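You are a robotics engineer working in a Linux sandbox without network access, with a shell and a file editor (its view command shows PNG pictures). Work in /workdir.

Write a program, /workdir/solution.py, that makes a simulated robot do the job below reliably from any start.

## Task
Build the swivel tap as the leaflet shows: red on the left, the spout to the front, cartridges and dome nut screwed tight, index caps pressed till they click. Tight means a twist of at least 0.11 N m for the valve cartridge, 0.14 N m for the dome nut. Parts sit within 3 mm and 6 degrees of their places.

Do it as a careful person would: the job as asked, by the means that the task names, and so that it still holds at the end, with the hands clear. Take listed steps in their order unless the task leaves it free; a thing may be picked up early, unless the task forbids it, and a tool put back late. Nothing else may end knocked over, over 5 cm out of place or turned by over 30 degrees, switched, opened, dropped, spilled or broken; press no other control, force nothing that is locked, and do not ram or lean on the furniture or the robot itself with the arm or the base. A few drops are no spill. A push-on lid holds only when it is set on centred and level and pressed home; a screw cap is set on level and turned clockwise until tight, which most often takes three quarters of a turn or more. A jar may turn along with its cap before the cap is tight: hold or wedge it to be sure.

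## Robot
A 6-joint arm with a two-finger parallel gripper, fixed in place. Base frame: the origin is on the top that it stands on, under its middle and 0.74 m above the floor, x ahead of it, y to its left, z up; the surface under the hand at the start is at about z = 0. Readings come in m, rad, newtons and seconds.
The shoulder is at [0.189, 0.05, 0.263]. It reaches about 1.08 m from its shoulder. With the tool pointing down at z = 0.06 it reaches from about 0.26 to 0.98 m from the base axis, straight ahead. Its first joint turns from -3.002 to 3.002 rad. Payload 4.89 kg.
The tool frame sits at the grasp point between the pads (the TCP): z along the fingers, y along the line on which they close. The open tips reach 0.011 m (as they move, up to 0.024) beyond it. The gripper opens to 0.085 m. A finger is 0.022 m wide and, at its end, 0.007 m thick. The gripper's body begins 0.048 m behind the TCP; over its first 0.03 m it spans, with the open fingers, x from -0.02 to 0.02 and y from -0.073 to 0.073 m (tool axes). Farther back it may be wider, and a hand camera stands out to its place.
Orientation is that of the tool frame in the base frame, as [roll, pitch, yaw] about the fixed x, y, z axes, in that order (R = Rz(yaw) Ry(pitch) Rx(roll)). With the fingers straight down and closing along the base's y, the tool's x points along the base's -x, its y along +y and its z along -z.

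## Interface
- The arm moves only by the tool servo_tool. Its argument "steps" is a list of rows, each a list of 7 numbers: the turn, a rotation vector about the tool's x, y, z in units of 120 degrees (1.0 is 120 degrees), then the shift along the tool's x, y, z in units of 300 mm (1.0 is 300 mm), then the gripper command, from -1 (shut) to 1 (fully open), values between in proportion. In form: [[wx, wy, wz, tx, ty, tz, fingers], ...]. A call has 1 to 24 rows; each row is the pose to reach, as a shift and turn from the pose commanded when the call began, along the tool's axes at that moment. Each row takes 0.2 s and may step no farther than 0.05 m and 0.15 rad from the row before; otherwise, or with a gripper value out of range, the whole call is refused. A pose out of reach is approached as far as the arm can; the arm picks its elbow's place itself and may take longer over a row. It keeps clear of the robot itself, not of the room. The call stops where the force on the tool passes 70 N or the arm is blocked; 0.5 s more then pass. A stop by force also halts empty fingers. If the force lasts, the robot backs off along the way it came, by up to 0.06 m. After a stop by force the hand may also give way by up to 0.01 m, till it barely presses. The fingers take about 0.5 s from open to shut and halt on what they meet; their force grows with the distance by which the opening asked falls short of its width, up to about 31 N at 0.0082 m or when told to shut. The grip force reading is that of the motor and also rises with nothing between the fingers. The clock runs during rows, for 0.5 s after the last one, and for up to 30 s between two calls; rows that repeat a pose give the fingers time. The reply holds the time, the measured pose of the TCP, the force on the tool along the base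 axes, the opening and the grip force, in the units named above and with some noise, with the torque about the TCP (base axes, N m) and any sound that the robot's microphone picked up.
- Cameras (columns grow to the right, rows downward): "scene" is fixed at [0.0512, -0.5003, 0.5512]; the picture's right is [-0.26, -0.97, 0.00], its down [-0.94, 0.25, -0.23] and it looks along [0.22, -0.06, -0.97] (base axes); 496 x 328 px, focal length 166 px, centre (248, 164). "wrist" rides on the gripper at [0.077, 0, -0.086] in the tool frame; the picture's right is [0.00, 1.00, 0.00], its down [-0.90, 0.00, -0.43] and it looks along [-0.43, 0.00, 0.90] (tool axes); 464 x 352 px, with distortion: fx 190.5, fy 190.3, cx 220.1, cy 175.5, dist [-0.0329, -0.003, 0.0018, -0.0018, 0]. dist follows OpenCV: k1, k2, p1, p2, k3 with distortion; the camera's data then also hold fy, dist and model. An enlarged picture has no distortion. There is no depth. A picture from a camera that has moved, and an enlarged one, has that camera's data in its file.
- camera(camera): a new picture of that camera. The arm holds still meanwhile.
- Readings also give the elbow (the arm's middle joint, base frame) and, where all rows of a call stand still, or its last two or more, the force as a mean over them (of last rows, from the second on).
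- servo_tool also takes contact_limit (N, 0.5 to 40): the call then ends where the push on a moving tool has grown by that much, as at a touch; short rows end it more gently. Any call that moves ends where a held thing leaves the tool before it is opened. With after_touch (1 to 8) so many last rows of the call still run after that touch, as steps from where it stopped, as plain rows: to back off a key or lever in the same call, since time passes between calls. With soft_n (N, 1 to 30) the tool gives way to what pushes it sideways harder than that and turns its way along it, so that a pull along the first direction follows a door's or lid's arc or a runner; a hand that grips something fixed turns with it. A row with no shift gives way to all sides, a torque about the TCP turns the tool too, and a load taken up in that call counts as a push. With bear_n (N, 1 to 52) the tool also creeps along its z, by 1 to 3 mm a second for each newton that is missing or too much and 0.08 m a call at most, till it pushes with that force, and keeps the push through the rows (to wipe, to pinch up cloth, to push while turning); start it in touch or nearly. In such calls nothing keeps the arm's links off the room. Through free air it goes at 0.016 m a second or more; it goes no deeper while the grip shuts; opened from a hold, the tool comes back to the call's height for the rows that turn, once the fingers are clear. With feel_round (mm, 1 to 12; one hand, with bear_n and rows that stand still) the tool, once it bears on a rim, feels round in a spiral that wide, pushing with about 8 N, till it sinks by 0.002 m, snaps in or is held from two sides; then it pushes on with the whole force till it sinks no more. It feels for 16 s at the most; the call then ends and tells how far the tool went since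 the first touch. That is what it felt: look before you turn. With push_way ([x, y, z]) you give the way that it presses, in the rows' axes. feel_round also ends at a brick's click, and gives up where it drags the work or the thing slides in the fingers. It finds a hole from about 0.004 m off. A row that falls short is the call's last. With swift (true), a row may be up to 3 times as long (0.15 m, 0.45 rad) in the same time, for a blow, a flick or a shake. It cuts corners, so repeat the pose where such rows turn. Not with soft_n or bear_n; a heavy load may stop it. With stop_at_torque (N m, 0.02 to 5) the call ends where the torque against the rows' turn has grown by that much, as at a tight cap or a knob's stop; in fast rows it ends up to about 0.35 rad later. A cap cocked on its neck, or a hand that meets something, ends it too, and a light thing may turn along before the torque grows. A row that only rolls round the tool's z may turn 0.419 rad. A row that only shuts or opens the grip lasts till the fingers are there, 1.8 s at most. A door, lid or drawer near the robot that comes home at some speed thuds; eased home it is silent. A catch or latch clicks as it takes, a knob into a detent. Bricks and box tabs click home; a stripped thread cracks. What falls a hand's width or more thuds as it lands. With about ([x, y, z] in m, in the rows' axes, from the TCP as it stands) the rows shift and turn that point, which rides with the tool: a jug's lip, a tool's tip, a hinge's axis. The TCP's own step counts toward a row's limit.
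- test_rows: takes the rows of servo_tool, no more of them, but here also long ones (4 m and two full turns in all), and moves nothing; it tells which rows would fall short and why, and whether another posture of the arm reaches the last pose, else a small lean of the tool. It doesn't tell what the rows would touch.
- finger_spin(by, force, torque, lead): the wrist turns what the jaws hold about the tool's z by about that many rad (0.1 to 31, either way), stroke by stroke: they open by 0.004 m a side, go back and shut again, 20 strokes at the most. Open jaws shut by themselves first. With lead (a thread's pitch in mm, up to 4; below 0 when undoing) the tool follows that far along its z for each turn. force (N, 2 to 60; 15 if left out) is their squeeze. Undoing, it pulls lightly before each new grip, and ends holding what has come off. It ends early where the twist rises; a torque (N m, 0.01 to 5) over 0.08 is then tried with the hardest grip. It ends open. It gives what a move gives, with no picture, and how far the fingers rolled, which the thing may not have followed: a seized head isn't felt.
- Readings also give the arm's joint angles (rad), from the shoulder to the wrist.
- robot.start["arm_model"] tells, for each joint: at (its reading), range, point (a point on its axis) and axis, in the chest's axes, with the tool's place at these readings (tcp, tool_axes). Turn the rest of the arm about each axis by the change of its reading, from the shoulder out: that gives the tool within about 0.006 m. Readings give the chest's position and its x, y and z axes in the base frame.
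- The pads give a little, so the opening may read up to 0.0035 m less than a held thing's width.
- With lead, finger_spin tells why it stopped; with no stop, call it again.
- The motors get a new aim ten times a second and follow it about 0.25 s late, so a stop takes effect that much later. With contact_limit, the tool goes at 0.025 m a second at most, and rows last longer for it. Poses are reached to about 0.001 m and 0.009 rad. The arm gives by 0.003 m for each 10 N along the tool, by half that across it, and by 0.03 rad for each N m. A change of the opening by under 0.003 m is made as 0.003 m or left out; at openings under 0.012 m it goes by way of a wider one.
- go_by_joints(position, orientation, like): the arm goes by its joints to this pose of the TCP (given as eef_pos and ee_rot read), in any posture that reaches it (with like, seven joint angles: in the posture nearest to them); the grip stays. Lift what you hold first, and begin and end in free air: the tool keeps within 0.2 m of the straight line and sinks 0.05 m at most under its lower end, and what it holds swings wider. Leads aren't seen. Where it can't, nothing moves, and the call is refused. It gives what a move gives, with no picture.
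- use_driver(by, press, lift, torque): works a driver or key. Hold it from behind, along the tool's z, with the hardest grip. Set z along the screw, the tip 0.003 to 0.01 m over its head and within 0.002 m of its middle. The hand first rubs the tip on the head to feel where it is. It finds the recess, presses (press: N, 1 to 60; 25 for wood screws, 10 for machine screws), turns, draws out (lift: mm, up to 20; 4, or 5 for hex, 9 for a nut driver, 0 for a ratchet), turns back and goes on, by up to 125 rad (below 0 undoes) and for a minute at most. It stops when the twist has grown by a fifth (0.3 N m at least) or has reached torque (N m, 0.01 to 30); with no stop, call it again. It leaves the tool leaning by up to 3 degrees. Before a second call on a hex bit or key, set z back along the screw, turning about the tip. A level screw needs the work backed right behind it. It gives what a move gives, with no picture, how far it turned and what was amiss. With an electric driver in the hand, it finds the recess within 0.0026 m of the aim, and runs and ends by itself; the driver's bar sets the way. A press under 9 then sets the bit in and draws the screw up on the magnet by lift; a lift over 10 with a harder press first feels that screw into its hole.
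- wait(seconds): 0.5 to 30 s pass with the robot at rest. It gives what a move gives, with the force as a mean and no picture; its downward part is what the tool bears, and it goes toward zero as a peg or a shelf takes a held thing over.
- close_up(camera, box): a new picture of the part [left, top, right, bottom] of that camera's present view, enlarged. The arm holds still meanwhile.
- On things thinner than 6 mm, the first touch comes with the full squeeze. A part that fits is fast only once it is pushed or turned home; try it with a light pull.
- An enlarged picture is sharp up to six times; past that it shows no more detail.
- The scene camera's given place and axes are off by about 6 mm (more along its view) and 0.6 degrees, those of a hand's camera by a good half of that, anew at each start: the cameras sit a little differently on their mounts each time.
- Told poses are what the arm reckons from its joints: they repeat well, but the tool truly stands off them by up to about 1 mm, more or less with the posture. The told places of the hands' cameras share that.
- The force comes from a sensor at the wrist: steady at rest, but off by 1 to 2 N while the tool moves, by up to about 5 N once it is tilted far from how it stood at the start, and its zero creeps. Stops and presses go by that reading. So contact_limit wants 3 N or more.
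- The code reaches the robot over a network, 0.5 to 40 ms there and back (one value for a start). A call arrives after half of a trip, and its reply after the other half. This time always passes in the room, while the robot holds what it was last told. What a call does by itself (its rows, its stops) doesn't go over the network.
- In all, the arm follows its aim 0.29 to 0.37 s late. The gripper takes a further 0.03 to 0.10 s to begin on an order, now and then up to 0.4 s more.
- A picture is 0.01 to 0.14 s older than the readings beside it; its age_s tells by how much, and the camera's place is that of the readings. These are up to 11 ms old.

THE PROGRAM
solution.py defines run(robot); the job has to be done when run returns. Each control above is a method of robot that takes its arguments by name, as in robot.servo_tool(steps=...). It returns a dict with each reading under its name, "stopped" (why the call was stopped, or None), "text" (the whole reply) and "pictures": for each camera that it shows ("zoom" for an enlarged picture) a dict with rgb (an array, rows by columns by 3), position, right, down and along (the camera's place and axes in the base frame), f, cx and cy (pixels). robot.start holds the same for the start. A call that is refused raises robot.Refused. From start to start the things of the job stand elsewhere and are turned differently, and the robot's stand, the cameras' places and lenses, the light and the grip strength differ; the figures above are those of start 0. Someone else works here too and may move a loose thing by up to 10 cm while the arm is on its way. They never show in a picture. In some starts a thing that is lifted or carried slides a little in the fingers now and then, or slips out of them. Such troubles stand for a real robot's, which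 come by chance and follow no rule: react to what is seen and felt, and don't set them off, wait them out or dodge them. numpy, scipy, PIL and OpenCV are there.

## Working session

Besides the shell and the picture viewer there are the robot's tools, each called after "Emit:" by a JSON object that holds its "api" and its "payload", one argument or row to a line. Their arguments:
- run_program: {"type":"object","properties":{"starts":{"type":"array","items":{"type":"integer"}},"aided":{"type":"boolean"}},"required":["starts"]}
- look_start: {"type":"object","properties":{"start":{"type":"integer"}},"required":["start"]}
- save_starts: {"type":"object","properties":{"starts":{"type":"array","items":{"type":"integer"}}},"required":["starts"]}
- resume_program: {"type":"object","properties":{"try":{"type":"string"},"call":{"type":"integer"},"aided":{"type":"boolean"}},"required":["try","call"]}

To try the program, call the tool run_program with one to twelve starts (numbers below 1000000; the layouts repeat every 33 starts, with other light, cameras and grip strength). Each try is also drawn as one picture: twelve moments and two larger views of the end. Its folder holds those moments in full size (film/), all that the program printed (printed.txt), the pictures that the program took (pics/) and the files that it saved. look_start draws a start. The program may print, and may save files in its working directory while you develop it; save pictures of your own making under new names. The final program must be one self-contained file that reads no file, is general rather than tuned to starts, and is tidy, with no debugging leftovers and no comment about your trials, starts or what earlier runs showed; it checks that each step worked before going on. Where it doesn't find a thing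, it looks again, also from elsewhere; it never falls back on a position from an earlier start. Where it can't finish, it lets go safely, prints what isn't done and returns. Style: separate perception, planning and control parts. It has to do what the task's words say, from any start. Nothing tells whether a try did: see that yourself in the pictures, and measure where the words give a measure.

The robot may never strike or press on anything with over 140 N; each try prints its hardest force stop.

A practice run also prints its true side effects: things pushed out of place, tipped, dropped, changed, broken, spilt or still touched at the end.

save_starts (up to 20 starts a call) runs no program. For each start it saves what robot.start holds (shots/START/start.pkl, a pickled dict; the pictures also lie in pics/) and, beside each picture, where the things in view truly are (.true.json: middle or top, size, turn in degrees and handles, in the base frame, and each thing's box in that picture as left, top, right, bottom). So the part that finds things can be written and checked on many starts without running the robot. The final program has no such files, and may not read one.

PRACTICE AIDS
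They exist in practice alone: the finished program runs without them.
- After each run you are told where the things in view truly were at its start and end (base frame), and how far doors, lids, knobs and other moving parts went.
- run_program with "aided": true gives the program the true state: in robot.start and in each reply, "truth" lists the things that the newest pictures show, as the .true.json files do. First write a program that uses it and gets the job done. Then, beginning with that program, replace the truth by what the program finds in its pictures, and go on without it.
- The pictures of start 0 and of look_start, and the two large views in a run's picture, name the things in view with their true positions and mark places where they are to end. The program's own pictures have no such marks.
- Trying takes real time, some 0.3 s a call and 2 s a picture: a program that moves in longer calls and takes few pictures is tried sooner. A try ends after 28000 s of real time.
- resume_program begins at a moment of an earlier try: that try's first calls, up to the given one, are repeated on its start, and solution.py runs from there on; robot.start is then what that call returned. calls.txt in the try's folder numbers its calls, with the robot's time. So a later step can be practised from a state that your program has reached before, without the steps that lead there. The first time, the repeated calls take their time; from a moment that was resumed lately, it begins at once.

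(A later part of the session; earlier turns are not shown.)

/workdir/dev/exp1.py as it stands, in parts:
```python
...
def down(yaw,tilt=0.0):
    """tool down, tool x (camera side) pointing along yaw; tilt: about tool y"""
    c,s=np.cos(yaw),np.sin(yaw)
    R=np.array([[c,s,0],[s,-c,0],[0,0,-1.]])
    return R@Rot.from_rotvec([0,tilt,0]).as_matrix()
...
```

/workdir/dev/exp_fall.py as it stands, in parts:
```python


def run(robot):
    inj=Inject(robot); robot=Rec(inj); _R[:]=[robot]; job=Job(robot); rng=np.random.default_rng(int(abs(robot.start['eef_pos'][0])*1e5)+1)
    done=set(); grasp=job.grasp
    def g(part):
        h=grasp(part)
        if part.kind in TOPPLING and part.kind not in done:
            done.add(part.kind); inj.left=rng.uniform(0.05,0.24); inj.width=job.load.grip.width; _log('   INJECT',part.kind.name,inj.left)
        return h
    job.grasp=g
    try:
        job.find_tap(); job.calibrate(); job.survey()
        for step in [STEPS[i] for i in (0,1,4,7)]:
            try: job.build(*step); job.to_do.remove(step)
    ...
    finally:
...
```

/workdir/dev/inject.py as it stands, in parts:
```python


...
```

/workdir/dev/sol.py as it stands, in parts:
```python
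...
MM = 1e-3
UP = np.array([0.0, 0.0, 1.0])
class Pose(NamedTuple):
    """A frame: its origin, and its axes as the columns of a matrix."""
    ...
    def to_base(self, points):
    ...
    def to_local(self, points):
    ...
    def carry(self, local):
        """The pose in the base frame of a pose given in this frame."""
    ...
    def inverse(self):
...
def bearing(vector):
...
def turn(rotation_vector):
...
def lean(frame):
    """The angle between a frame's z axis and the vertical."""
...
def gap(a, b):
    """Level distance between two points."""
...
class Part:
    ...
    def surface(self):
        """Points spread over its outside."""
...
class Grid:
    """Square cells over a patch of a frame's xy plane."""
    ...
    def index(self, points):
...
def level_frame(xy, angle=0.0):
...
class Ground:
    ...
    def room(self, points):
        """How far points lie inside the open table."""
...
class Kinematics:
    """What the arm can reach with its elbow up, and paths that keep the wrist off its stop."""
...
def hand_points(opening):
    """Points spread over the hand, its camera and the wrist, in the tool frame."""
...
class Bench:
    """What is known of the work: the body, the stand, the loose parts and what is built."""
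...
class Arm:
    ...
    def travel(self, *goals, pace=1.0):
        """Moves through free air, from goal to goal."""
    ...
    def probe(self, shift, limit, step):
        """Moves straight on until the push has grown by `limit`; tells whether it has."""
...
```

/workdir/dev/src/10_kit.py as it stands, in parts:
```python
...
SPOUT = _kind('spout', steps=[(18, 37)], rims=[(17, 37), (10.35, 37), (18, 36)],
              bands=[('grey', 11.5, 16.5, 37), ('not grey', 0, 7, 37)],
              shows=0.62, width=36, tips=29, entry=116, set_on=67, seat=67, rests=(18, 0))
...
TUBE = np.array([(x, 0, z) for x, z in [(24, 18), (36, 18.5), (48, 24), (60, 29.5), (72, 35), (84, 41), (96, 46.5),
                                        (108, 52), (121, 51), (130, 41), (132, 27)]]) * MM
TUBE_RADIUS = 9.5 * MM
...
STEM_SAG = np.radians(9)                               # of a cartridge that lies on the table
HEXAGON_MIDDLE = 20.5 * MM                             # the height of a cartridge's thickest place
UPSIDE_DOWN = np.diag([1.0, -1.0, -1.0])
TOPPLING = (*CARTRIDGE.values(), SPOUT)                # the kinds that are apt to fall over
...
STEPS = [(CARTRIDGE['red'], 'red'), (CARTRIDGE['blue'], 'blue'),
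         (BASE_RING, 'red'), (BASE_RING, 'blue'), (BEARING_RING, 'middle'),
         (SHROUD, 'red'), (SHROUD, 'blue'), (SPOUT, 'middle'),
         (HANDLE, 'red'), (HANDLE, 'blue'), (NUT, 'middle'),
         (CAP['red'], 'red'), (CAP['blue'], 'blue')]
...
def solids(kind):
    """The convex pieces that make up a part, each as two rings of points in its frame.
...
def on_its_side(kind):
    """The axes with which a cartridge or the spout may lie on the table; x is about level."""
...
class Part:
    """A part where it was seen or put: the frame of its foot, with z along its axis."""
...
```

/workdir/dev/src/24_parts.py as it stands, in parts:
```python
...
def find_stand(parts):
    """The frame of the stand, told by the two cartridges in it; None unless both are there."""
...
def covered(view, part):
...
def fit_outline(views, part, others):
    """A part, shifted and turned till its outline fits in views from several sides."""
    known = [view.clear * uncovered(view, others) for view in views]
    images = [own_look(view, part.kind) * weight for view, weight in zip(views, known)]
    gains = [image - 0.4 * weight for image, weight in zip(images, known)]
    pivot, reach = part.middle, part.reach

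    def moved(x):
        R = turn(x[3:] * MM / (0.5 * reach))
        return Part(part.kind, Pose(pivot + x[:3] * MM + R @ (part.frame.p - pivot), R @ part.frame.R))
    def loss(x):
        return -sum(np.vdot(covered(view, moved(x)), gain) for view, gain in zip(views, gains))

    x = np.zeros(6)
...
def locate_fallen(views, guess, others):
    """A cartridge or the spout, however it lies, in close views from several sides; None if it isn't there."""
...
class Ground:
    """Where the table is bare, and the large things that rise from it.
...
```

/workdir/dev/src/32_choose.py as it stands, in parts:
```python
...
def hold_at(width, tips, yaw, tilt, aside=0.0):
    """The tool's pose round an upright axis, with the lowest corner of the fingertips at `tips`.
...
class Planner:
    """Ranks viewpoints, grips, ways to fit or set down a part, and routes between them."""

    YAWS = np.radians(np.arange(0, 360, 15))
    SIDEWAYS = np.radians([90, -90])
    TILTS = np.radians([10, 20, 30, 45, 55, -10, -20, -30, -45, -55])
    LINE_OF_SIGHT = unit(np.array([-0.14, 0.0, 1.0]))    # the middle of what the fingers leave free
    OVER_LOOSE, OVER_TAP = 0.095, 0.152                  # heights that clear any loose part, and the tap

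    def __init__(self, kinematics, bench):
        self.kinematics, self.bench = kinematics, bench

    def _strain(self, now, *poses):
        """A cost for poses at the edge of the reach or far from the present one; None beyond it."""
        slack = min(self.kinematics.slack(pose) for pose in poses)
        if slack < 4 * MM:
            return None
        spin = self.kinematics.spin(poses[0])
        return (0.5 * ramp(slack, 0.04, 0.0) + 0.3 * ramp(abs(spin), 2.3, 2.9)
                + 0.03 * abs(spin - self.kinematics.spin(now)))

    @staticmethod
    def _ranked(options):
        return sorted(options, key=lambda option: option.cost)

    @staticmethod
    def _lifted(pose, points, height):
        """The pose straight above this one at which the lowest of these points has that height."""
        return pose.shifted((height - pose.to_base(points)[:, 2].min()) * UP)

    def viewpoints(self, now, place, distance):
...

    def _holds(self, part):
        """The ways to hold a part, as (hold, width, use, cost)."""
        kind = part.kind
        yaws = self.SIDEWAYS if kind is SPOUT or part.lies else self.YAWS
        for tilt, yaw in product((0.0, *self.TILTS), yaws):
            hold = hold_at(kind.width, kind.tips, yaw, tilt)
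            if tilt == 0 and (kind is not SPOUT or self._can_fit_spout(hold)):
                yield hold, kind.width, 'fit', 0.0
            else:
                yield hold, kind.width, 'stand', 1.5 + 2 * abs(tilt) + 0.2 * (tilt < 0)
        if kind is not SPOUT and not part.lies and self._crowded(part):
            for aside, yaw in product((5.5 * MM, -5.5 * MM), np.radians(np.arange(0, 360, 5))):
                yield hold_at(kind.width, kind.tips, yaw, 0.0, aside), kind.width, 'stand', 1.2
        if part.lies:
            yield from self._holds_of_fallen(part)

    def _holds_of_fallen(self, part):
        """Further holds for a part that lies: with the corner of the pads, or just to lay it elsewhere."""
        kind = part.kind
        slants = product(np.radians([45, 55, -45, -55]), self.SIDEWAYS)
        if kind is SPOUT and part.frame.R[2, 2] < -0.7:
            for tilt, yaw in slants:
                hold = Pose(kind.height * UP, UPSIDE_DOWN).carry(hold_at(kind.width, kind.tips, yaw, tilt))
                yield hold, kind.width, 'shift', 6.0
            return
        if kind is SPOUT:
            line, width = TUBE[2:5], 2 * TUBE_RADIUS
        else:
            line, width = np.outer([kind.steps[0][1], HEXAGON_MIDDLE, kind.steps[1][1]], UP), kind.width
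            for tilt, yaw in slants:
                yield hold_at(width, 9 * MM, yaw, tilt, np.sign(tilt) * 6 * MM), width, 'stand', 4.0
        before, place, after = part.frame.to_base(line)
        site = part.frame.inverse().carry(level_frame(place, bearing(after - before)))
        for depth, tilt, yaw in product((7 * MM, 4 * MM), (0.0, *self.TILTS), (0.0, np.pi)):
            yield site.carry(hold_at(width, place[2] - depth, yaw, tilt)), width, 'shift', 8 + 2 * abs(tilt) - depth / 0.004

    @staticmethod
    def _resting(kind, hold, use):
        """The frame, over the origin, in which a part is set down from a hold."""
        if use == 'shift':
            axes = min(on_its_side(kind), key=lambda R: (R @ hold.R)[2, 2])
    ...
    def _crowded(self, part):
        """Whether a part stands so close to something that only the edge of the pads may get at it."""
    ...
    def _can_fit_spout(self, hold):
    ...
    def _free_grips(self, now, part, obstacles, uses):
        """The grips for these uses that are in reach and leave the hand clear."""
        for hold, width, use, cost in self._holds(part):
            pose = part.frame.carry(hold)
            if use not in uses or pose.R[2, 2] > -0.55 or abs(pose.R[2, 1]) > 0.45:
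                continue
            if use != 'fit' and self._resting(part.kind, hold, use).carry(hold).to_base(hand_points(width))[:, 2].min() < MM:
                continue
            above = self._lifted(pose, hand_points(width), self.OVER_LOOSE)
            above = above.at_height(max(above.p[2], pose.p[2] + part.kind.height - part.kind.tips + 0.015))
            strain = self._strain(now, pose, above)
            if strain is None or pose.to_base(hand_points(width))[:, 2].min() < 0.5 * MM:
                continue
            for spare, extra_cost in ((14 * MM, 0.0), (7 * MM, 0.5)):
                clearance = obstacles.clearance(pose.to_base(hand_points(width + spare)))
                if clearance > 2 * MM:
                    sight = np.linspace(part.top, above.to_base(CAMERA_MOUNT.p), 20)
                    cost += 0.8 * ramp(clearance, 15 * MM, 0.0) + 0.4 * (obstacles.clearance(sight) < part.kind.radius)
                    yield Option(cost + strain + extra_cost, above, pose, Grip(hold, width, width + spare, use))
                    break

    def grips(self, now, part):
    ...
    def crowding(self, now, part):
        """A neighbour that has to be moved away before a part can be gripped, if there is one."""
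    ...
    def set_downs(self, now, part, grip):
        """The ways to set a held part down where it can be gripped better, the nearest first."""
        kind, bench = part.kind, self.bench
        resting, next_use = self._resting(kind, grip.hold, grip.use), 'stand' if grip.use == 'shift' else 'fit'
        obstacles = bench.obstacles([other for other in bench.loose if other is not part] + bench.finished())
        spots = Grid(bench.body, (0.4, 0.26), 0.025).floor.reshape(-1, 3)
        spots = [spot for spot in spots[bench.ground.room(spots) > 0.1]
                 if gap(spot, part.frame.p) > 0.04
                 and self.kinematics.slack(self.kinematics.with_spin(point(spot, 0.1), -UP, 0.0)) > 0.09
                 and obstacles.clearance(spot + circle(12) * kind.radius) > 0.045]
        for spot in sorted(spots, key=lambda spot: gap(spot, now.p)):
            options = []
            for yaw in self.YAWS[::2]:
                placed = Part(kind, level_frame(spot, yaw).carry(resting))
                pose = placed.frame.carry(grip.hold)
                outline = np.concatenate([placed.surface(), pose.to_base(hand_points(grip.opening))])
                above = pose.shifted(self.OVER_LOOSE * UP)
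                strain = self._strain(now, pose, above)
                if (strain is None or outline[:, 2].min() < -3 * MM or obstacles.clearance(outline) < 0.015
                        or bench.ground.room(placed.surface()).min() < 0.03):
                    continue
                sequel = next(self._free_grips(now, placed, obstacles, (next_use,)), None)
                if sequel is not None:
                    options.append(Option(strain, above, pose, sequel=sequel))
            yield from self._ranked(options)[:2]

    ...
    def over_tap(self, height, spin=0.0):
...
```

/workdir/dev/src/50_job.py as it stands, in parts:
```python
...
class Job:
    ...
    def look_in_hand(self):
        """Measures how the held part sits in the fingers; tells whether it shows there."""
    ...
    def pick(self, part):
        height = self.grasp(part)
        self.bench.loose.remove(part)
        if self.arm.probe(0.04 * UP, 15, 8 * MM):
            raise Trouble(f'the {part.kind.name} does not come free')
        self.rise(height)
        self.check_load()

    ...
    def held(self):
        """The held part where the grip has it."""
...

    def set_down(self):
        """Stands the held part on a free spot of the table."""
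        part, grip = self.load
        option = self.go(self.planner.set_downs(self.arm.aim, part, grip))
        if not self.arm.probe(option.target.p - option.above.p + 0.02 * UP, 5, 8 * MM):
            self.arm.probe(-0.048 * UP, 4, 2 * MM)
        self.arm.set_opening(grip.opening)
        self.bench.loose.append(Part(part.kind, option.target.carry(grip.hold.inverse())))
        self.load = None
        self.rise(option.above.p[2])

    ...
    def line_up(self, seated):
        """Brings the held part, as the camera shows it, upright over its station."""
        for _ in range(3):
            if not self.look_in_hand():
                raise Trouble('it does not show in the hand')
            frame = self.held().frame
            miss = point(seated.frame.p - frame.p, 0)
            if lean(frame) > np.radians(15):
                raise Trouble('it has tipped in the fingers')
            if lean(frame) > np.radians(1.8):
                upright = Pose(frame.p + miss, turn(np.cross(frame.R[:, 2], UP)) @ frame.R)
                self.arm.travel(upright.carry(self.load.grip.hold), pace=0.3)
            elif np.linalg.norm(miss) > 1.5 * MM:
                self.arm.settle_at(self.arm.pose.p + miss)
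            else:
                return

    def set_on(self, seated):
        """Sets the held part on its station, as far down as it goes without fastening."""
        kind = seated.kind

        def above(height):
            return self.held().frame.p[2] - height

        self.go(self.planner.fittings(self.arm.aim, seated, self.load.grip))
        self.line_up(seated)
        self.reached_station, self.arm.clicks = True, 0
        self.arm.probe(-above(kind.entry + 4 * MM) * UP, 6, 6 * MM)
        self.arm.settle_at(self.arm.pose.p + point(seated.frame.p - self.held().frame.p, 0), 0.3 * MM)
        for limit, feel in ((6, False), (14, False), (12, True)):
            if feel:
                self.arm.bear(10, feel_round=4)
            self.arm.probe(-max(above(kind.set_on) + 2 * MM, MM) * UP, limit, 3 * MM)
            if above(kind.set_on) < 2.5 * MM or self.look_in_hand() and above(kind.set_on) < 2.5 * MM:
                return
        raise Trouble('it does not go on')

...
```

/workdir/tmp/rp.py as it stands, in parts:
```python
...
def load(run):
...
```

```bash
cd /workdir && python3 - <<'E'
p='dev/src/50_job.py'; s=open(p).read()
s=s.replace('''        for limit, feel in ((6, False), (14, False), (12, True)):''','''        for limit, feel, slack in ((6, False, 1.2 * MM), (14, False, 1.5 * MM), (12, True, 2.5 * MM)):''')
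s=s.replace('''            if above(kind.set_on) < 2.5 * MM or self.look_in_hand() and above(kind.set_on) < 2.5 * MM:''','''            if above(kind.set_on) < slack or self.look_in_hand() and above(kind.set_on) < slack:''')
s=s.replace('''        self.bench.loose.remove(part)
        if self.arm.probe(0.04 * UP, 15, 8 * MM):''','''        self.bench.loose.remove(part)
        if not part.lies and lean(part.frame) > np.radians(10):    # cocked on a peg or in a hole, it would jam
            self.straighten(part.frame.p)
        if self.arm.probe(0.04 * UP, 15, 8 * MM):''')
s=s.replace('''    def set_down(self):''','''    def straighten(self, foot):
        """Turns the held part upright, with its foot at this place."""
        axes = self.held().frame.R
        self.arm.travel(Pose(foot, turn(np.cross(axes[:, 2], UP)) @ axes).carry(self.load.grip.hold), pace=0.3)

    def set_down(self):''')
s=s.replace('''                upright = Pose(frame.p + miss, turn(np.cross(frame.R[:, 2], UP)) @ frame.R)
                self.arm.travel(upright.carry(self.load.grip.hold), pace=0.3)
''','''                self.straighten(frame.p + miss)
''')
open(p,'w').write(s)

p='dev/src/32_choose.py'; s=open(p).read()
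a=s.index("    def _holds(self"); b=s.index("    @staticmethod\n    def _resting")
s=s[:a]+'''    def _holds(self, part):
        """The ways to hold a part, as (hold, width, use, cost)."""
        kind = part.kind
        if part.lies:
            yield from self._holds_of_spout(part) if kind is SPOUT else self._holds_of_cartridge(part)
        if kind is SPOUT or not part.lies:
            for tilt, yaw in product((0.0, *self.TILTS), self.SIDEWAYS if kind is SPOUT else self.YAWS):
                hold = hold_at(kind.width, kind.tips, yaw, tilt)
                if tilt == 0 and (kind is not SPOUT or self._can_fit_spout(hold)):
                    yield hold, kind.width, 'fit', 0.0
                else:
                    yield hold, kind.width, 'stand', 1.5 + 2 * abs(tilt) + 0.2 * (tilt < 0)
        if kind is not SPOUT and not part.lies and self._crowded(part):
            for aside, yaw in product((5.5 * MM, -5.5 * MM), np.radians(np.arange(0, 360, 5))):
                yield hold_at(kind.width, kind.tips, yaw, 0.0, aside), kind.width, 'stand', 1.2

    def _holds_of_spout(self, part):
        """Holds to lay a fallen spout elsewhere: by its tube, or by its hub if it is upside down."""
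        if part.frame.R[2, 2] < -0.7:
            for tilt, yaw in product(np.radians([45, 55, -45, -55]), self.SIDEWAYS):
                hold = Pose(SPOUT.height * UP, UPSIDE_DOWN).carry(hold_at(SPOUT.width, SPOUT.tips, yaw, tilt))
                yield hold, SPOUT.width, 'shift', 6.0
        else:
            for k in (3, 4, 5):
                yield from self._shifting_holds(part, TUBE[k], TUBE[k + 1] - TUBE[k - 1], 2 * TUBE_RADIUS, 3 + k)

    def _holds_of_cartridge(self, part):
        """Holds to stand a fallen cartridge up, or to lay it elsewhere: by its hexagon, its stem or its ends."""
        for tilt, yaw in product(np.radians([45, 55]), self.SIDEWAYS):
            for tips, aside in ((15 * MM, 0.0), (9 * MM, 6 * MM)):
                yield hold_at(HEXAGON_WIDTH, tips, yaw, tilt, aside), HEXAGON_WIDTH, 'stand', 3 + aside / 0.01
        for height, width, cost in ((20, HEXAGON_WIDTH, 6), (10, HEXAGON_WIDTH, 7), (31, HEXAGON_WIDTH, 7),
                                    (54, 8 * MM, 9)):
            yield from self._shifting_holds(part, height * MM * UP, UP, width, cost)
        yield from self._shifting_holds(part, part.kind.height / 2 * UP, np.eye(3)[0], part.kind.height, 10)

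    def _shifting_holds(self, part, place, way, width, cost):
        """Holds from above on a place of a part, with the pads along a way; both are in the part's frame."""
        place = part.frame.to_base(place)
        site = part.frame.inverse().carry(level_frame(place, bearing(part.frame.R @ way)))
        for depth, tilt, yaw in product((7 * MM, 4 * MM), (0.0, *self.TILTS), (0.0, np.pi)):
            hold = site.carry(hold_at(width, max(place[2] - depth, 1.5 * MM), yaw, tilt))
            yield hold, width, 'shift', cost + 2 * abs(tilt) + 0.5 * (depth < 5 * MM)

'''+s[b:]
s=s.replace('''            if use != 'fit' and self._resting(part.kind, hold, use).carry(hold).to_base(hand_points(width))[:, 2].min() < MM:
                continue
''','')
s=s.replace('''            if strain is None or pose.to_base(hand_points(width))[:, 2].min() < 0.5 * MM:
                continue
''','''            poses = [pose] if use == 'fit' else [pose, self._resting(part.kind, hold, use).carry(hold)]
            if strain is None or min(each.to_base(hand_points(width))[:, 2].min() for each in poses) < 0.5 * MM:
                continue
''')
open(p,'w').write(s)

p='dev/src/10_kit.py'; s=open(p).read()
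s=s.replace('''HEXAGON_MIDDLE = 20.5 * MM                             # the height of a cartridge's thickest place
''','''HEXAGON_WIDTH = 25 * MM                                # between what its flats and its corners measure
''')
open(p,'w').write(s)

p='dev/src/24_parts.py'; s=open(p).read()
s=s.replace('''        return -sum(np.vdot(covered(view, moved(x)), gain) for view, gain in zip(views, gains))
''','''        trial = moved(x)
        sunk = max(0.0, -trial.frame.to_base(solids(part.kind))[..., 2].min() - 0.5 * MM)
        return -sum(np.vdot(covered(view, trial), gain) for view, gain in zip(views, gains)) * (1 - sunk / 0.05)
''')
s=s.replace('''    """A part, shifted and turned till its outline fits in views from several sides."""''','''    """A part, shifted and turned above the table till its outline fits in views from several sides."""''')
open(p,'w').write(s)
E
dev/build.sh; cd tmp; cat > t50.py <<'E'
from rp import *
import re
KINDS={k.name:k for k,_ in STEPS}
def bench_at(run,nth):
    """bench after the nth survey; fallen parts re-measured from the pictures"""
    st=int(run.split('start')[1])%33; b,V=load(run); start=pickle.load(open(f'/workdir/shots/{st}/start.pkl','rb'))
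    kin=Kinematics(start); B=Bench(b); P=Planner(kin,B)
    B.ground=Ground([v for v in V.values() if v.tag.endswith('survey') and not v.zoomed][:6],b)
    L=open(f'/workdir/runs/{run}/log.txt').read().split('\n'); S=[i for i,l in enumerate(L) if l.startswith('        <') and not L[i-1].startswith('        <')]
    def parts(i):
        out=[]
        while L[i].startswith('        <'):
            m=re.search(r'<(.*?) \[(.*?)\] lean (\S+) yaw (\S+)',L[i]); i+=1
            out.append(Part(KINDS[m[1]],Pose(np.array(eval(m[2]))*MM,turn(np.radians(float(m[4]))*UP)@turn([np.radians(float(m[3])),0,0]))))
        return out
    B.stand=find_stand(parts(S[0])); B.loose=parts(S[nth]); return B,P,V
def chain(B,P,part):
    now=P.over_tap(0.2); out=[]; t=time.time()
    for _ in range(5):
        cr=P.crowding(now,part)
        if cr: out.append('move '+cr.kind.name); B.loose.remove(cr); continue
        g=P.grips(now,part)
        if not g: out.append('NO GRIP'); break
        o=g[0]; out.append('%s(%d opts, cost %.1f, hand tilt %.0f, w %.0f open %.0f)'%(o.grip.use,len(g),o.cost,np.degrees(np.arccos(min(1,-o.target.R[2,2]))),o.grip.width*1e3,o.grip.opening*1e3))
        if o.grip.use=='fit': break
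        B.loose.remove(part); s=next(P.set_downs(o.above,part,o.grip),None)
        if s is None: out.append('NO SPOT'); break
        out.append('down tilt %.0f d %.0f'%(np.degrees(np.arccos(min(1,-s.target.R[2,2]))),gap(s.above.p,o.above.p)*1e3))
        part=Part(part.kind,s.target.carry(o.grip.hold.inverse())); B.loose.append(part); now=s.above
    return '%.0fs '%(time.time()-t)+' '.join(out)
if __name__=='__main__':
    for run,n in (('026_start15',2),('026_start18',1),('026_start3',3)):
        B,P,V=bench_at(run,n); part=next(p for p in B.loose if p.lies); print(run,part.kind.name,B.body.to_local(part.middle).round(3),chain(B,P,part))
    b,V=load('026_start15'); ns=[n for n in sorted(V) if V[n].tag.endswith('grasp/look_from_sides') and n>400]
    T=[(0.098,-0.359,0.026),(0.242,-0.629,0.014),(0.276,-0.669,0.014),(0.327,-0.72,0.015)]
    for k,c in enumerate(T):
        vs=[V[n] for n in ns[3*k:3*k+3]]; R=on_its_side(SPOUT)[0]
        f=locate_fallen(vs,Part(SPOUT,Pose(c-R@solids(SPOUT).mean((0,1)),R)),[]); print(f.frame.p.round(4),f.frame.to_base([0.0615,0,0.0305]).round(4),c,np.degrees(np.arcsin(f.frame.R[2])).round(1),round(f.score,2))
E
python3 t50.py; python3 t47.py 2>/dev/null
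```

```text
2104 ../solution.py
026_start15 blue cartridge [0.145 0.075 0.01 ] 2s shift(35 opts, cost 8.4, hand tilt 10, w 25 open 39) down tilt 11 d 136 stand(173 opts, cost 3.1, hand tilt 44, w 25 open 39) down tilt 55 d 40 fit(188 opts, cost 0.0, hand tilt 0, w 22 open 36)
026_start18 red cartridge [0.163 0.058 0.013] 2s shift(28 opts, cost 11.2, hand tilt 0, w 70 open 77) down tilt 6 d 166 stand(186 opts, cost 3.1, hand tilt 44, w 25 open 39) down tilt 55 d 18 fit(190 opts, cost 0.0, hand tilt 0, w 22 open 36)
026_start3 blue cartridge [0.246 0.261 0.009] 2s shift(119 opts, cost 6.1, hand tilt 0, w 25 open 39) down tilt 1 d 100 stand(179 opts, cost 3.1, hand tilt 44, w 25 open 39) down tilt 55 d 38 fit(201 opts, cost 0.0, hand tilt 0, w 22 open 36)
[ 0.0732 -0.4179  0.0539] [ 0.0996 -0.3596  0.0289] (0.098, -0.359, 0.026) [  5.1   0.1 -84.9] 0.58
[ 0.1816 -0.5965  0.0169] [ 0.2427 -0.6277  0.0137] (0.242, -0.629, 0.014) [-2.9 87.1 -0.2] 0.67
[ 0.2479 -0.6074  0.0168] [ 0.2793 -0.6684  0.0136] (0.276, -0.669, 0.014) [-2.9 87.1 -0. ] 0.62
[ 0.297  -0.6587  0.0173] [ 0.3298 -0.7189  0.0143] (0.327, -0.72, 0.015) [-2.4 87.5 -0.7] 0.64
start1 red c 87 z 28 1s stand(115 opts, cost 4.1, hand tilt 32, open 39) down tilt 55 d 343 fit(195 opts, cost 0.0, hand tilt 0, open 36)
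start1 spout 91 z 20 0s stand(39 opts, cost 3.3, hand tilt 46, open 50) down tilt 46 d 450 fit(18 opts, cost 0.1, hand tilt 8, open 50)
start5 spout 175 z 28 1s shift(6 opts, cost 6.4, hand tilt 53, open 50) down tilt 35 d 380 stand(106 opts, cost 3.6, hand tilt 45, open 50) down tilt 46 d 52 fit(19 opts, cost 0.0, hand tilt 8, open 50)
start5 red c 98 z 27 2s shift(116 opts, cost 6.0, hand tilt 0, open 39) down tilt 1 d 307 stand(117 opts, cost 3.0, hand tilt 44, open 39) down tilt 55 d 43 fit(200 opts, cost 0.0, hand tilt 0, open 36)
start5 blue  98 z 27 1s shift(98 opts, cost 6.0, hand tilt 0, open 39) down tilt 1 d 264 stand(117 opts, cost 3.0, hand tilt 44, open 39) down tilt 55 d 43 fit(200 opts, cost 0.0, hand tilt 0, open 36)
start7 spout 87 z 20 1s shift(52 opts, cost 6.1, hand tilt nan, open 33) down tilt 7 d 270 stand(38 opts, cost 4.2, hand tilt 35, open 50) down tilt 55 d 70 fit(21 opts, cost 0.0, hand tilt 8, open 50)
start7 red c 87 z 28 1s stand(117 opts, cost 3.7, hand tilt 32, open 39) down tilt 55 d 153 fit(177 opts, cost 0.0, hand tilt 0, open 36)
start7 blue  98 z 27 1s stand(175 opts, cost 3.6, hand tilt 43, open 39) down tilt 55 d 56 fit(183 opts, cost 0.0, hand tilt 0, open 36)
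start9 spout 90 z 19 0s stand(28 opts, cost 3.6, hand tilt 47, open 50) down tilt 46 d 281 fit(21 opts, cost 0.0, hand tilt 8, open 50)
start9 blue  120 z 20 2s shift(120 opts, cost 6.5, hand tilt 0, open 39) down tilt 21 d 320 stand(194 opts, cost 3.2, hand tilt 44, open 39) down tilt 55 d 24 fit(199 opts, cost 0.0, hand tilt 0, open 36)
start12 spout 89 z 10 1s shift(120 opts, cost 6.0, hand tilt 0, open 33) down tilt 2 d 521 stand(63 opts, cost 4.0, hand tilt 35, open 50) down tilt 55 d 89 fit(11 opts, cost 0.0, hand tilt 9, open 50)
start12 red c 92 z 11 2s shift(44 opts, cost 7.7, hand tilt nan, open 39) down tilt 7 d 173 stand(166 opts, cost 3.8, hand tilt 44, open 39) down tilt 55 d 161 fit(187 opts, cost 0.0, hand tilt 0, open 36)
start12 blue  98 z 10 2s shift(66 opts, cost 6.3, hand tilt nan, open 39) down tilt 1 d 37 stand(180 opts, cost 3.7, hand tilt 44, open 39) down tilt 55 d 43 fit(197 opts, cost 0.0, hand tilt 0, open 36)
start16 spout 22 z 52 0s stand(10 opts, cost 2.2, hand tilt 23, open 50) down tilt 13 d 144 fit(15 opts, cost 0.0, hand tilt 8, open 50)
start16 red c 98 z 28 2s shift(54 opts, cost 7.9, hand tilt 0, open 39) down tilt 1 d 121 stand(196 opts, cost 3.4, hand tilt 44, open 39) down tilt 55 d 245 fit(195 opts, cost 0.0, hand tilt 0, open 36)
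start17 spout 89 z 19 0s stand(37 opts, cost 3.8, hand tilt 46, open 50) down tilt 46 d 283 fit(22 opts, cost 0.0, hand tilt 8, open 50)
start17 blue  98 z 28 2s shift(106 opts, cost 6.0, hand tilt nan, open 39) down tilt 1 d 232 stand(189 opts, cost 3.3, hand tilt 44, open 39) down tilt 55 d 166 fit(178 opts, cost 0.0, hand tilt 0, open 36)
```

```bash
cd /workdir && python3 - <<'E'
p='dev/src/32_choose.py'; s=open(p).read()
s=s.replace('''                        or bench.ground.room(placed.surface()).min() < 0.03):''','''                        or bench.ground.room(placed.surface()).min() < 0.03
                        or (np.abs(bench.body.to_local(placed.surface())[:, :2]) > self.WORK_AREA).any()):''')
s=s.replace("Grid(bench.body, (0.4, 0.26), 0.025)","Grid(bench.body, self.WORK_AREA, 0.025)")
s=s.replace('''    OVER_LOOSE, OVER_TAP''','''    WORK_AREA = (0.425, 0.275)                           # half sizes round the body, for what is set down
    OVER_LOOSE, OVER_TAP''',1)
open(p,'w').write(s)
E
cd dev; cat trace.py inject.py exp_fall.py > tail.py; ./build.sh tail.py
```

```text
2216 ../solution.py
```

Emit:
{"api": "run_program", "payload": {
  "starts": [3,11,15,18,2,13],
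  "aided": true
}}

```text
start 3: the program ran to its end; ended at 860 s after 446 calls; force stops 0; side effects: none; picture: runs/027_start3/film.png
truly, at the start (base frame, m): base ring middle [0.784, -0.261, 0.005], turned -61.0 degrees; valve shroud middle [0.365, -0.062, 0.015], turned -89.0 degrees; fluted handle middle [0.431, -0.346, 0.012], turned 59.0 degrees; base ring middle [0.604, -0.277, 0.005], turned -70.0 degrees; valve shroud middle [0.666, 0.044, 0.015], turned 166.0 degrees; fluted handle middle [0.537, -0.002, 0.012], turned 0.0 degrees; bearing ring middle [0.303, -0.225, 0.004], turned 38.0 degrees; swivel spout middle [1.014, -0.079, 0.047], turned 3.0 degrees; valve cartridge middle [0.935, 0.008, 0.041], turned -18.0 degrees; valve cartridge middle [0.882, 0.024, 0.041], turned -18.0 degrees; dome nut middle [0.789, -0.092, 0.01], turned 24.0 degrees
truly, at the end (base frame, m): base ring middle [0.784, -0.261, 0.005], turned -61.0 degrees; valve shroud middle [0.365, -0.062, 0.015], turned -89.0 degrees; fluted handle middle [0.431, -0.346, 0.012], turned 59.0 degrees; base ring middle [0.651, -0.332, 0.005], turned -39.0 degrees; valve shroud middle [0.666, 0.044, 0.015], turned 166.0 degrees; fluted handle middle [0.537, -0.002, 0.012], turned 0.0 degrees; bearing ring middle [0.601, -0.132, 0.062], turned -163.0 degrees; swivel spout middle [0.6, -0.194, 0.096], turned 0.0 degrees; valve cartridge middle [0.524, -0.132, 0.097], turned -179.0 degrees; index cap middle [0.696, -0.037, 0.006], turned 4.0 degrees; valve cartridge middle [0.676, -0.132, 0.097], turned 45.0 degrees; index cap middle [0.735, -0.043, 0.006], turned 69.0 degrees; dome nut middle [0.789, -0.093, 0.01], turned 24.0 degrees
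red cartridge: the red cartridge has slipped in the fingers.
red cartridge: a guarded move ended early: stopped: the held thing left the tool (injected).
blue cartridge: a free move ended early: stopped: the held thing left the tool (injected).
bearing ring: the fingers did not close on the bearing ring as they should.
spout: a free move ended early: stopped: the held thing left the tool (injected).
calls 443 t 859.6 cpu 100

start 11: the program ran to its end; ended at 975 s after 523 calls; force stops 0; side effects: none; picture: runs/027_start11/film.png
truly, at the start (base frame, m): base ring middle [0.634, -0.078, 0.005], turned 92.0 degrees; valve shroud middle [0.49, -0.342, 0.015], turned -151.0 degrees; fluted handle middle [0.62, 0.021, 0.012], turned -107.0 degrees; base ring middle [0.838, -0.316, 0.005], turned -146.0 degrees; valve shroud middle [0.406, -0.21, 0.015], turned 17.0 degrees; fluted handle middle [0.896, -0.1, 0.012], turned -3.0 degrees; bearing ring middle [0.877, -0.241, 0.005], turned 82.0 degrees; swivel spout middle [0.208, -0.312, 0.048], turned -147.0 degrees; valve cartridge middle [0.32, -0.346, 0.041], turned -167.0 degrees; index cap middle [0.562, -0.32, 0.006], turned 156.0 degrees; valve cartridge middle [0.374, -0.334, 0.041], turned -167.0 degrees; index cap middle [0.618, -0.246, 0.006], turned -107.0 degrees; dome nut middle [0.374, -0.136, 0.01], turned -177.0 degrees; leaflet middle [0.565, -0.538, 0.133], turned -180.0 degrees; peg stand middle [0.301, -0.351, 0.027], turned -167.0 degrees
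truly, at the end (base frame, m): base ring middle [0.725, -0.018, 0.005], turned 93.0 degrees; valve shroud middle [0.49, -0.342, 0.015], turned -151.0 degrees; fluted handle middle [0.62, 0.021, 0.012], turned -107.0 degrees; base ring middle [0.838, -0.316, 0.005], turned -146.0 degrees; valve shroud middle [0.406, -0.21, 0.015], turned 17.0 degrees; fluted handle middle [0.896, -0.1, 0.012], turned -3.0 degrees; bearing ring middle [0.6, -0.168, 0.063], turned 68.0 degrees; swivel spout middle [0.601, -0.106, 0.096], turned 179.0 degrees; valve cartridge middle [0.676, -0.168, 0.097], turned -165.0 degrees; index cap middle [0.562, -0.32, 0.006], turned 156.0 degrees; valve cartridge middle [0.524, -0.168, 0.097], turned -59.0 degrees; index cap middle [0.618, -0.246, 0.006], turned -107.0 degrees; dome nut middle [0.374, -0.136, 0.01], turned -177.0 degrees; leaflet middle [0.565, -0.538, 0.133], turned -180.0 degrees
red cartridge: a free move ended early: stopped: the held thing left the tool (injected).
blue cartridge: a free move ended early: stopped: the held thing left the tool (injected).
spout: a free move ended early: stopped: the held thing left the tool (injected).
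calls 520 t 974.7 cpu 108

start 15: the program ran to its end; ended at 869 s after 482 calls; force stops 0; side effects: none; picture: runs/027_start15/film.png
truly, at the start (base frame, m): base ring middle [0.417, -0.387, 0.005], turned 158.0 degrees; valve shroud middle [0.54, -0.635, 0.015], turned 127.0 degrees; fluted handle middle [0.548, -0.772, 0.012], turned 81.0 degrees; base ring middle [0.533, -0.472, 0.005], turned -61.0 degrees; valve shroud middle [0.195, -0.399, 0.015], turned -168.0 degrees; fluted handle middle [0.405, -0.633, 0.012], turned 13.0 degrees; bearing ring middle [0.219, -0.582, 0.005], turned -47.0 degrees; swivel spout middle [0.046, -0.316, 0.048], turned 154.0 degrees; valve cartridge middle [0.074, -0.43, 0.041], turned 134.0 degrees; index cap middle [0.317, -0.536, 0.006], turned 113.0 degrees; valve cartridge middle [0.112, -0.47, 0.041], turned 134.0 degrees; dome nut middle [0.171, -0.252, 0.01], turned 108.0 degrees
truly, at the end (base frame, m): base ring middle [0.412, -0.296, 0.005], turned 158.0 degrees; valve shroud middle [0.54, -0.635, 0.015], turned 127.0 degrees; fluted handle middle [0.548, -0.772, 0.012], turned 81.0 degrees; base ring middle [0.533, -0.472, 0.005], turned -61.0 degrees; valve shroud middle [0.195, -0.399, 0.015], turned -168.0 degrees; fluted handle middle [0.405, -0.633, 0.012], turned 13.0 degrees; bearing ring middle [0.376, -0.473, 0.063], turned -32.0 degrees; swivel spout middle [0.419, -0.428, 0.096], turned 136.0 degrees; valve cartridge middle [0.43, -0.526, 0.097], turned 115.0 degrees; index cap middle [0.317, -0.536, 0.006], turned 113.0 degrees; valve cartridge middle [0.322, -0.419, 0.097], turned -164.0 degrees; index cap middle [0.244, -0.525, 0.006], turned 146.0 degrees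; dome nut middle [0.171, -0.252, 0.01], turned 108.0 degrees
red cartridge: a free move ended early: stopped: the held thing left the tool (injected).
blue cartridge: a free move ended early: stopped: the held thing left the tool (injected).
spout: a free move ended early: stopped: the held thing left the tool (injected).
calls 479 t 869.5 cpu 103

start 18: the program ran to its end; ended at 1148 s after 617 calls; force stops 0; side effects: none; picture: runs/027_start18/film.png
truly, at the start (base frame, m): base ring middle [0.398, -0.222, 0.005], turned -100.0 degrees; valve shroud middle [0.794, -0.39, 0.015], turned 106.0 degrees; fluted handle middle [0.669, -0.325, 0.012], turned -108.0 degrees; base ring middle [0.784, -0.193, 0.005], turned 1.0 degrees; valve shroud middle [0.221, -0.097, 0.015], turned 119.0 degrees; fluted handle middle [0.964, -0.309, 0.012], turned 144.0 degrees; bearing ring middle [0.871, -0.209, 0.005], turned -35.0 degrees; swivel spout middle [0.274, -0.315, 0.048], turned -144.0 degrees; valve cartridge middle [0.388, -0.343, 0.041], turned -164.0 degrees; valve cartridge middle [0.441, -0.328, 0.041], turned -164.0 degrees; dome nut middle [0.293, -0.154, 0.01], turned 166.0 degrees; masking tape roll middle [0.08, -0.558, 0.012], turned -180.0 degrees; peg stand middle [0.369, -0.349, 0.027], turned -164.0 degrees
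truly, at the end (base frame, m): base ring middle [0.398, -0.221, 0.005], turned -100.0 degrees; valve shroud middle [0.794, -0.39, 0.015], turned 106.0 degrees; fluted handle middle [0.669, -0.325, 0.012], turned -108.0 degrees; base ring middle [0.784, -0.193, 0.005], turned 1.0 degrees; valve shroud middle [0.221, -0.097, 0.015], turned 119.0 degrees; fluted handle middle [0.964, -0.309, 0.012], turned 144.0 degrees; bearing ring middle [0.601, -0.168, 0.063], turned -49.0 degrees; swivel spout middle [0.6, -0.106, 0.096], turned -180.0 degrees; valve cartridge middle [0.676, -0.168, 0.097], turned -26.0 degrees; index cap middle [0.576, -0.253, 0.006], turned 173.0 degrees; valve cartridge middle [0.524, -0.168, 0.097], turned -180.0 degrees; index cap middle [0.562, -0.296, 0.006], turned -35.0 degrees; dome nut middle [0.293, -0.154, 0.01], turned 166.0 degrees; peg stand middle [0.369, -0.349, 0.027], turned -164.0 degrees; leaflet middle [0.624, -0.541, 0.133], turned 180.0 degrees
red cartridge: a free move ended early: stopped: the held thing left the tool (injected).
red cartridge: the red cartridge has slipped in the fingers.
red cartridge: a free move ended early: stopped in row 8: the held thing left the tool; the commanded pose is now the measured one.
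red cartridge: a free move ended early: stopped in row 5: the held thing left the tool; the commanded pose is now the measured one.
blue cartridge: a free move ended early: stopped: the held thing left the tool (injected).
spout: a free move ended early: stopped: the held thing left the tool (injected).
calls 614 t 1148.2 cpu 222

start 2: the program ran to its end; ended at 808 s after 429 calls; force stops 0; side effects: none; picture: runs/027_start2/film.png
truly, at the start (base frame, m): base ring middle [0.804, -0.089, 0.005], turned -31.0 degrees; valve shroud middle [0.473, -0.027, 0.015], turned -41.0 degrees; fluted handle middle [0.54, -0.24, 0.012], turned 10.0 degrees; base ring middle [0.564, 0.08, 0.005], turned -180.0 degrees; valve shroud middle [0.6, -0.019, 0.015], turned -146.0 degrees; fluted handle middle [0.322, -0.029, 0.012], turned -15.0 degrees; bearing ring middle [0.349, -0.177, 0.004], turned -84.0 degrees; swivel spout middle [0.944, -0.021, 0.047], turned 5.0 degrees; valve cartridge middle [0.862, 0.062, 0.041], turned -16.0 degrees; index cap middle [0.658, 0.022, 0.006], turned -6.0 degrees; valve cartridge middle [0.809, 0.077, 0.041], turned -16.0 degrees; index cap middle [0.695, -0.057, 0.006], turned -73.0 degrees; dome nut middle [0.885, -0.19, 0.01], turned -145.0 degrees
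truly, at the end (base frame, m): base ring middle [0.773, -0.087, 0.005], turned -34.0 degrees; valve shroud middle [0.473, -0.027, 0.015], turned -41.0 degrees; fluted handle middle [0.525, -0.282, 0.012], turned 40.0 degrees; base ring middle [0.564, 0.08, 0.005], turned -180.0 degrees; valve shroud middle [0.6, -0.019, 0.015], turned -146.0 degrees; fluted handle middle [0.322, -0.029, 0.012], turned -15.0 degrees; bearing ring middle [0.599, -0.132, 0.062], turned -54.0 degrees; swivel spout middle [0.599, -0.194, 0.096], turned 0.0 degrees; valve cartridge middle [0.523, -0.132, 0.097], turned 179.0 degrees; index cap middle [0.658, 0.022, 0.006], turned -6.0 degrees; valve cartridge middle [0.675, -0.132, 0.097], turned 60.0 degrees; index cap middle [0.695, -0.057, 0.006], turned -73.0 degrees; dome nut middle [0.885, -0.19, 0.01], turned -145.0 degrees
red cartridge: a free move ended early: stopped: the held thing left the tool (injected).
blue cartridge: a free move ended early: stopped: the held thing left the tool (injected).
spout: a free move ended early: stopped: the held thing left the tool (injected).
calls 426 t 807.6 cpu 96

start 13: the program ran to its end; ended at 748 s after 376 calls; force stops 0; side effects: none; picture: runs/027_start13/film.png
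truly, at the start (base frame, m): base ring middle [0.352, 0.111, 0.005], turned 8.0 degrees; valve shroud middle [0.726, -0.172, 0.015], turned -82.0 degrees; fluted handle middle [0.533, -0.256, 0.012], turned -88.0 degrees; base ring middle [0.656, 0.083, 0.005], turned -102.0 degrees; valve shroud middle [0.382, -0.153, 0.015], turned -23.0 degrees; fluted handle middle [0.386, -0.236, 0.012], turned -120.0 degrees; bearing ring middle [0.816, -0.055, 0.005], turned 128.0 degrees; swivel spout middle [0.185, -0.157, 0.032], turned -13.0 degrees; valve cartridge middle [0.22, -0.214, 0.041], turned 163.0 degrees; index cap middle [0.579, -0.172, 0.006], turned 179.0 degrees; valve cartridge middle [0.272, -0.23, 0.041], turned 163.0 degrees; index cap middle [0.535, -0.198, 0.006], turned 149.0 degrees; dome nut middle [0.391, 0.006, 0.01], turned 163.0 degrees
truly, at the end (base frame, m): base ring middle [0.352, 0.111, 0.005], turned 8.0 degrees; valve shroud middle [0.726, -0.172, 0.015], turned -82.0 degrees; fluted handle middle [0.533, -0.256, 0.012], turned -88.0 degrees; base ring middle [0.656, 0.083, 0.005], turned -102.0 degrees; valve shroud middle [0.382, -0.153, 0.015], turned -23.0 degrees; fluted handle middle [0.386, -0.236, 0.012], turned -120.0 degrees; bearing ring middle [0.55, -0.069, 0.063], turned 112.0 degrees; swivel spout middle [0.549, -0.006, 0.096], turned -179.0 degrees; valve cartridge middle [0.626, -0.068, 0.097], turned -104.0 degrees; index cap middle [0.579, -0.172, 0.006], turned 179.0 degrees; valve cartridge middle [0.474, -0.068, 0.097], turned 179.0 degrees; index cap middle [0.535, -0.198, 0.006], turned 149.0 degrees; dome nut middle [0.391, 0.006, 0.01], turned 163.0 degrees; leaflet middle [0.547, -0.447, 0.133],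 turned 178.0 degrees
red cartridge: a free move ended early: stopped: the held thing left the tool (injected).
blue cartridge: a free move ended early: stopped: the held thing left the tool (injected).
spout: a free move ended early: stopped: the held thing left the tool (injected).
calls 373 t 748.3 cpu 86
```

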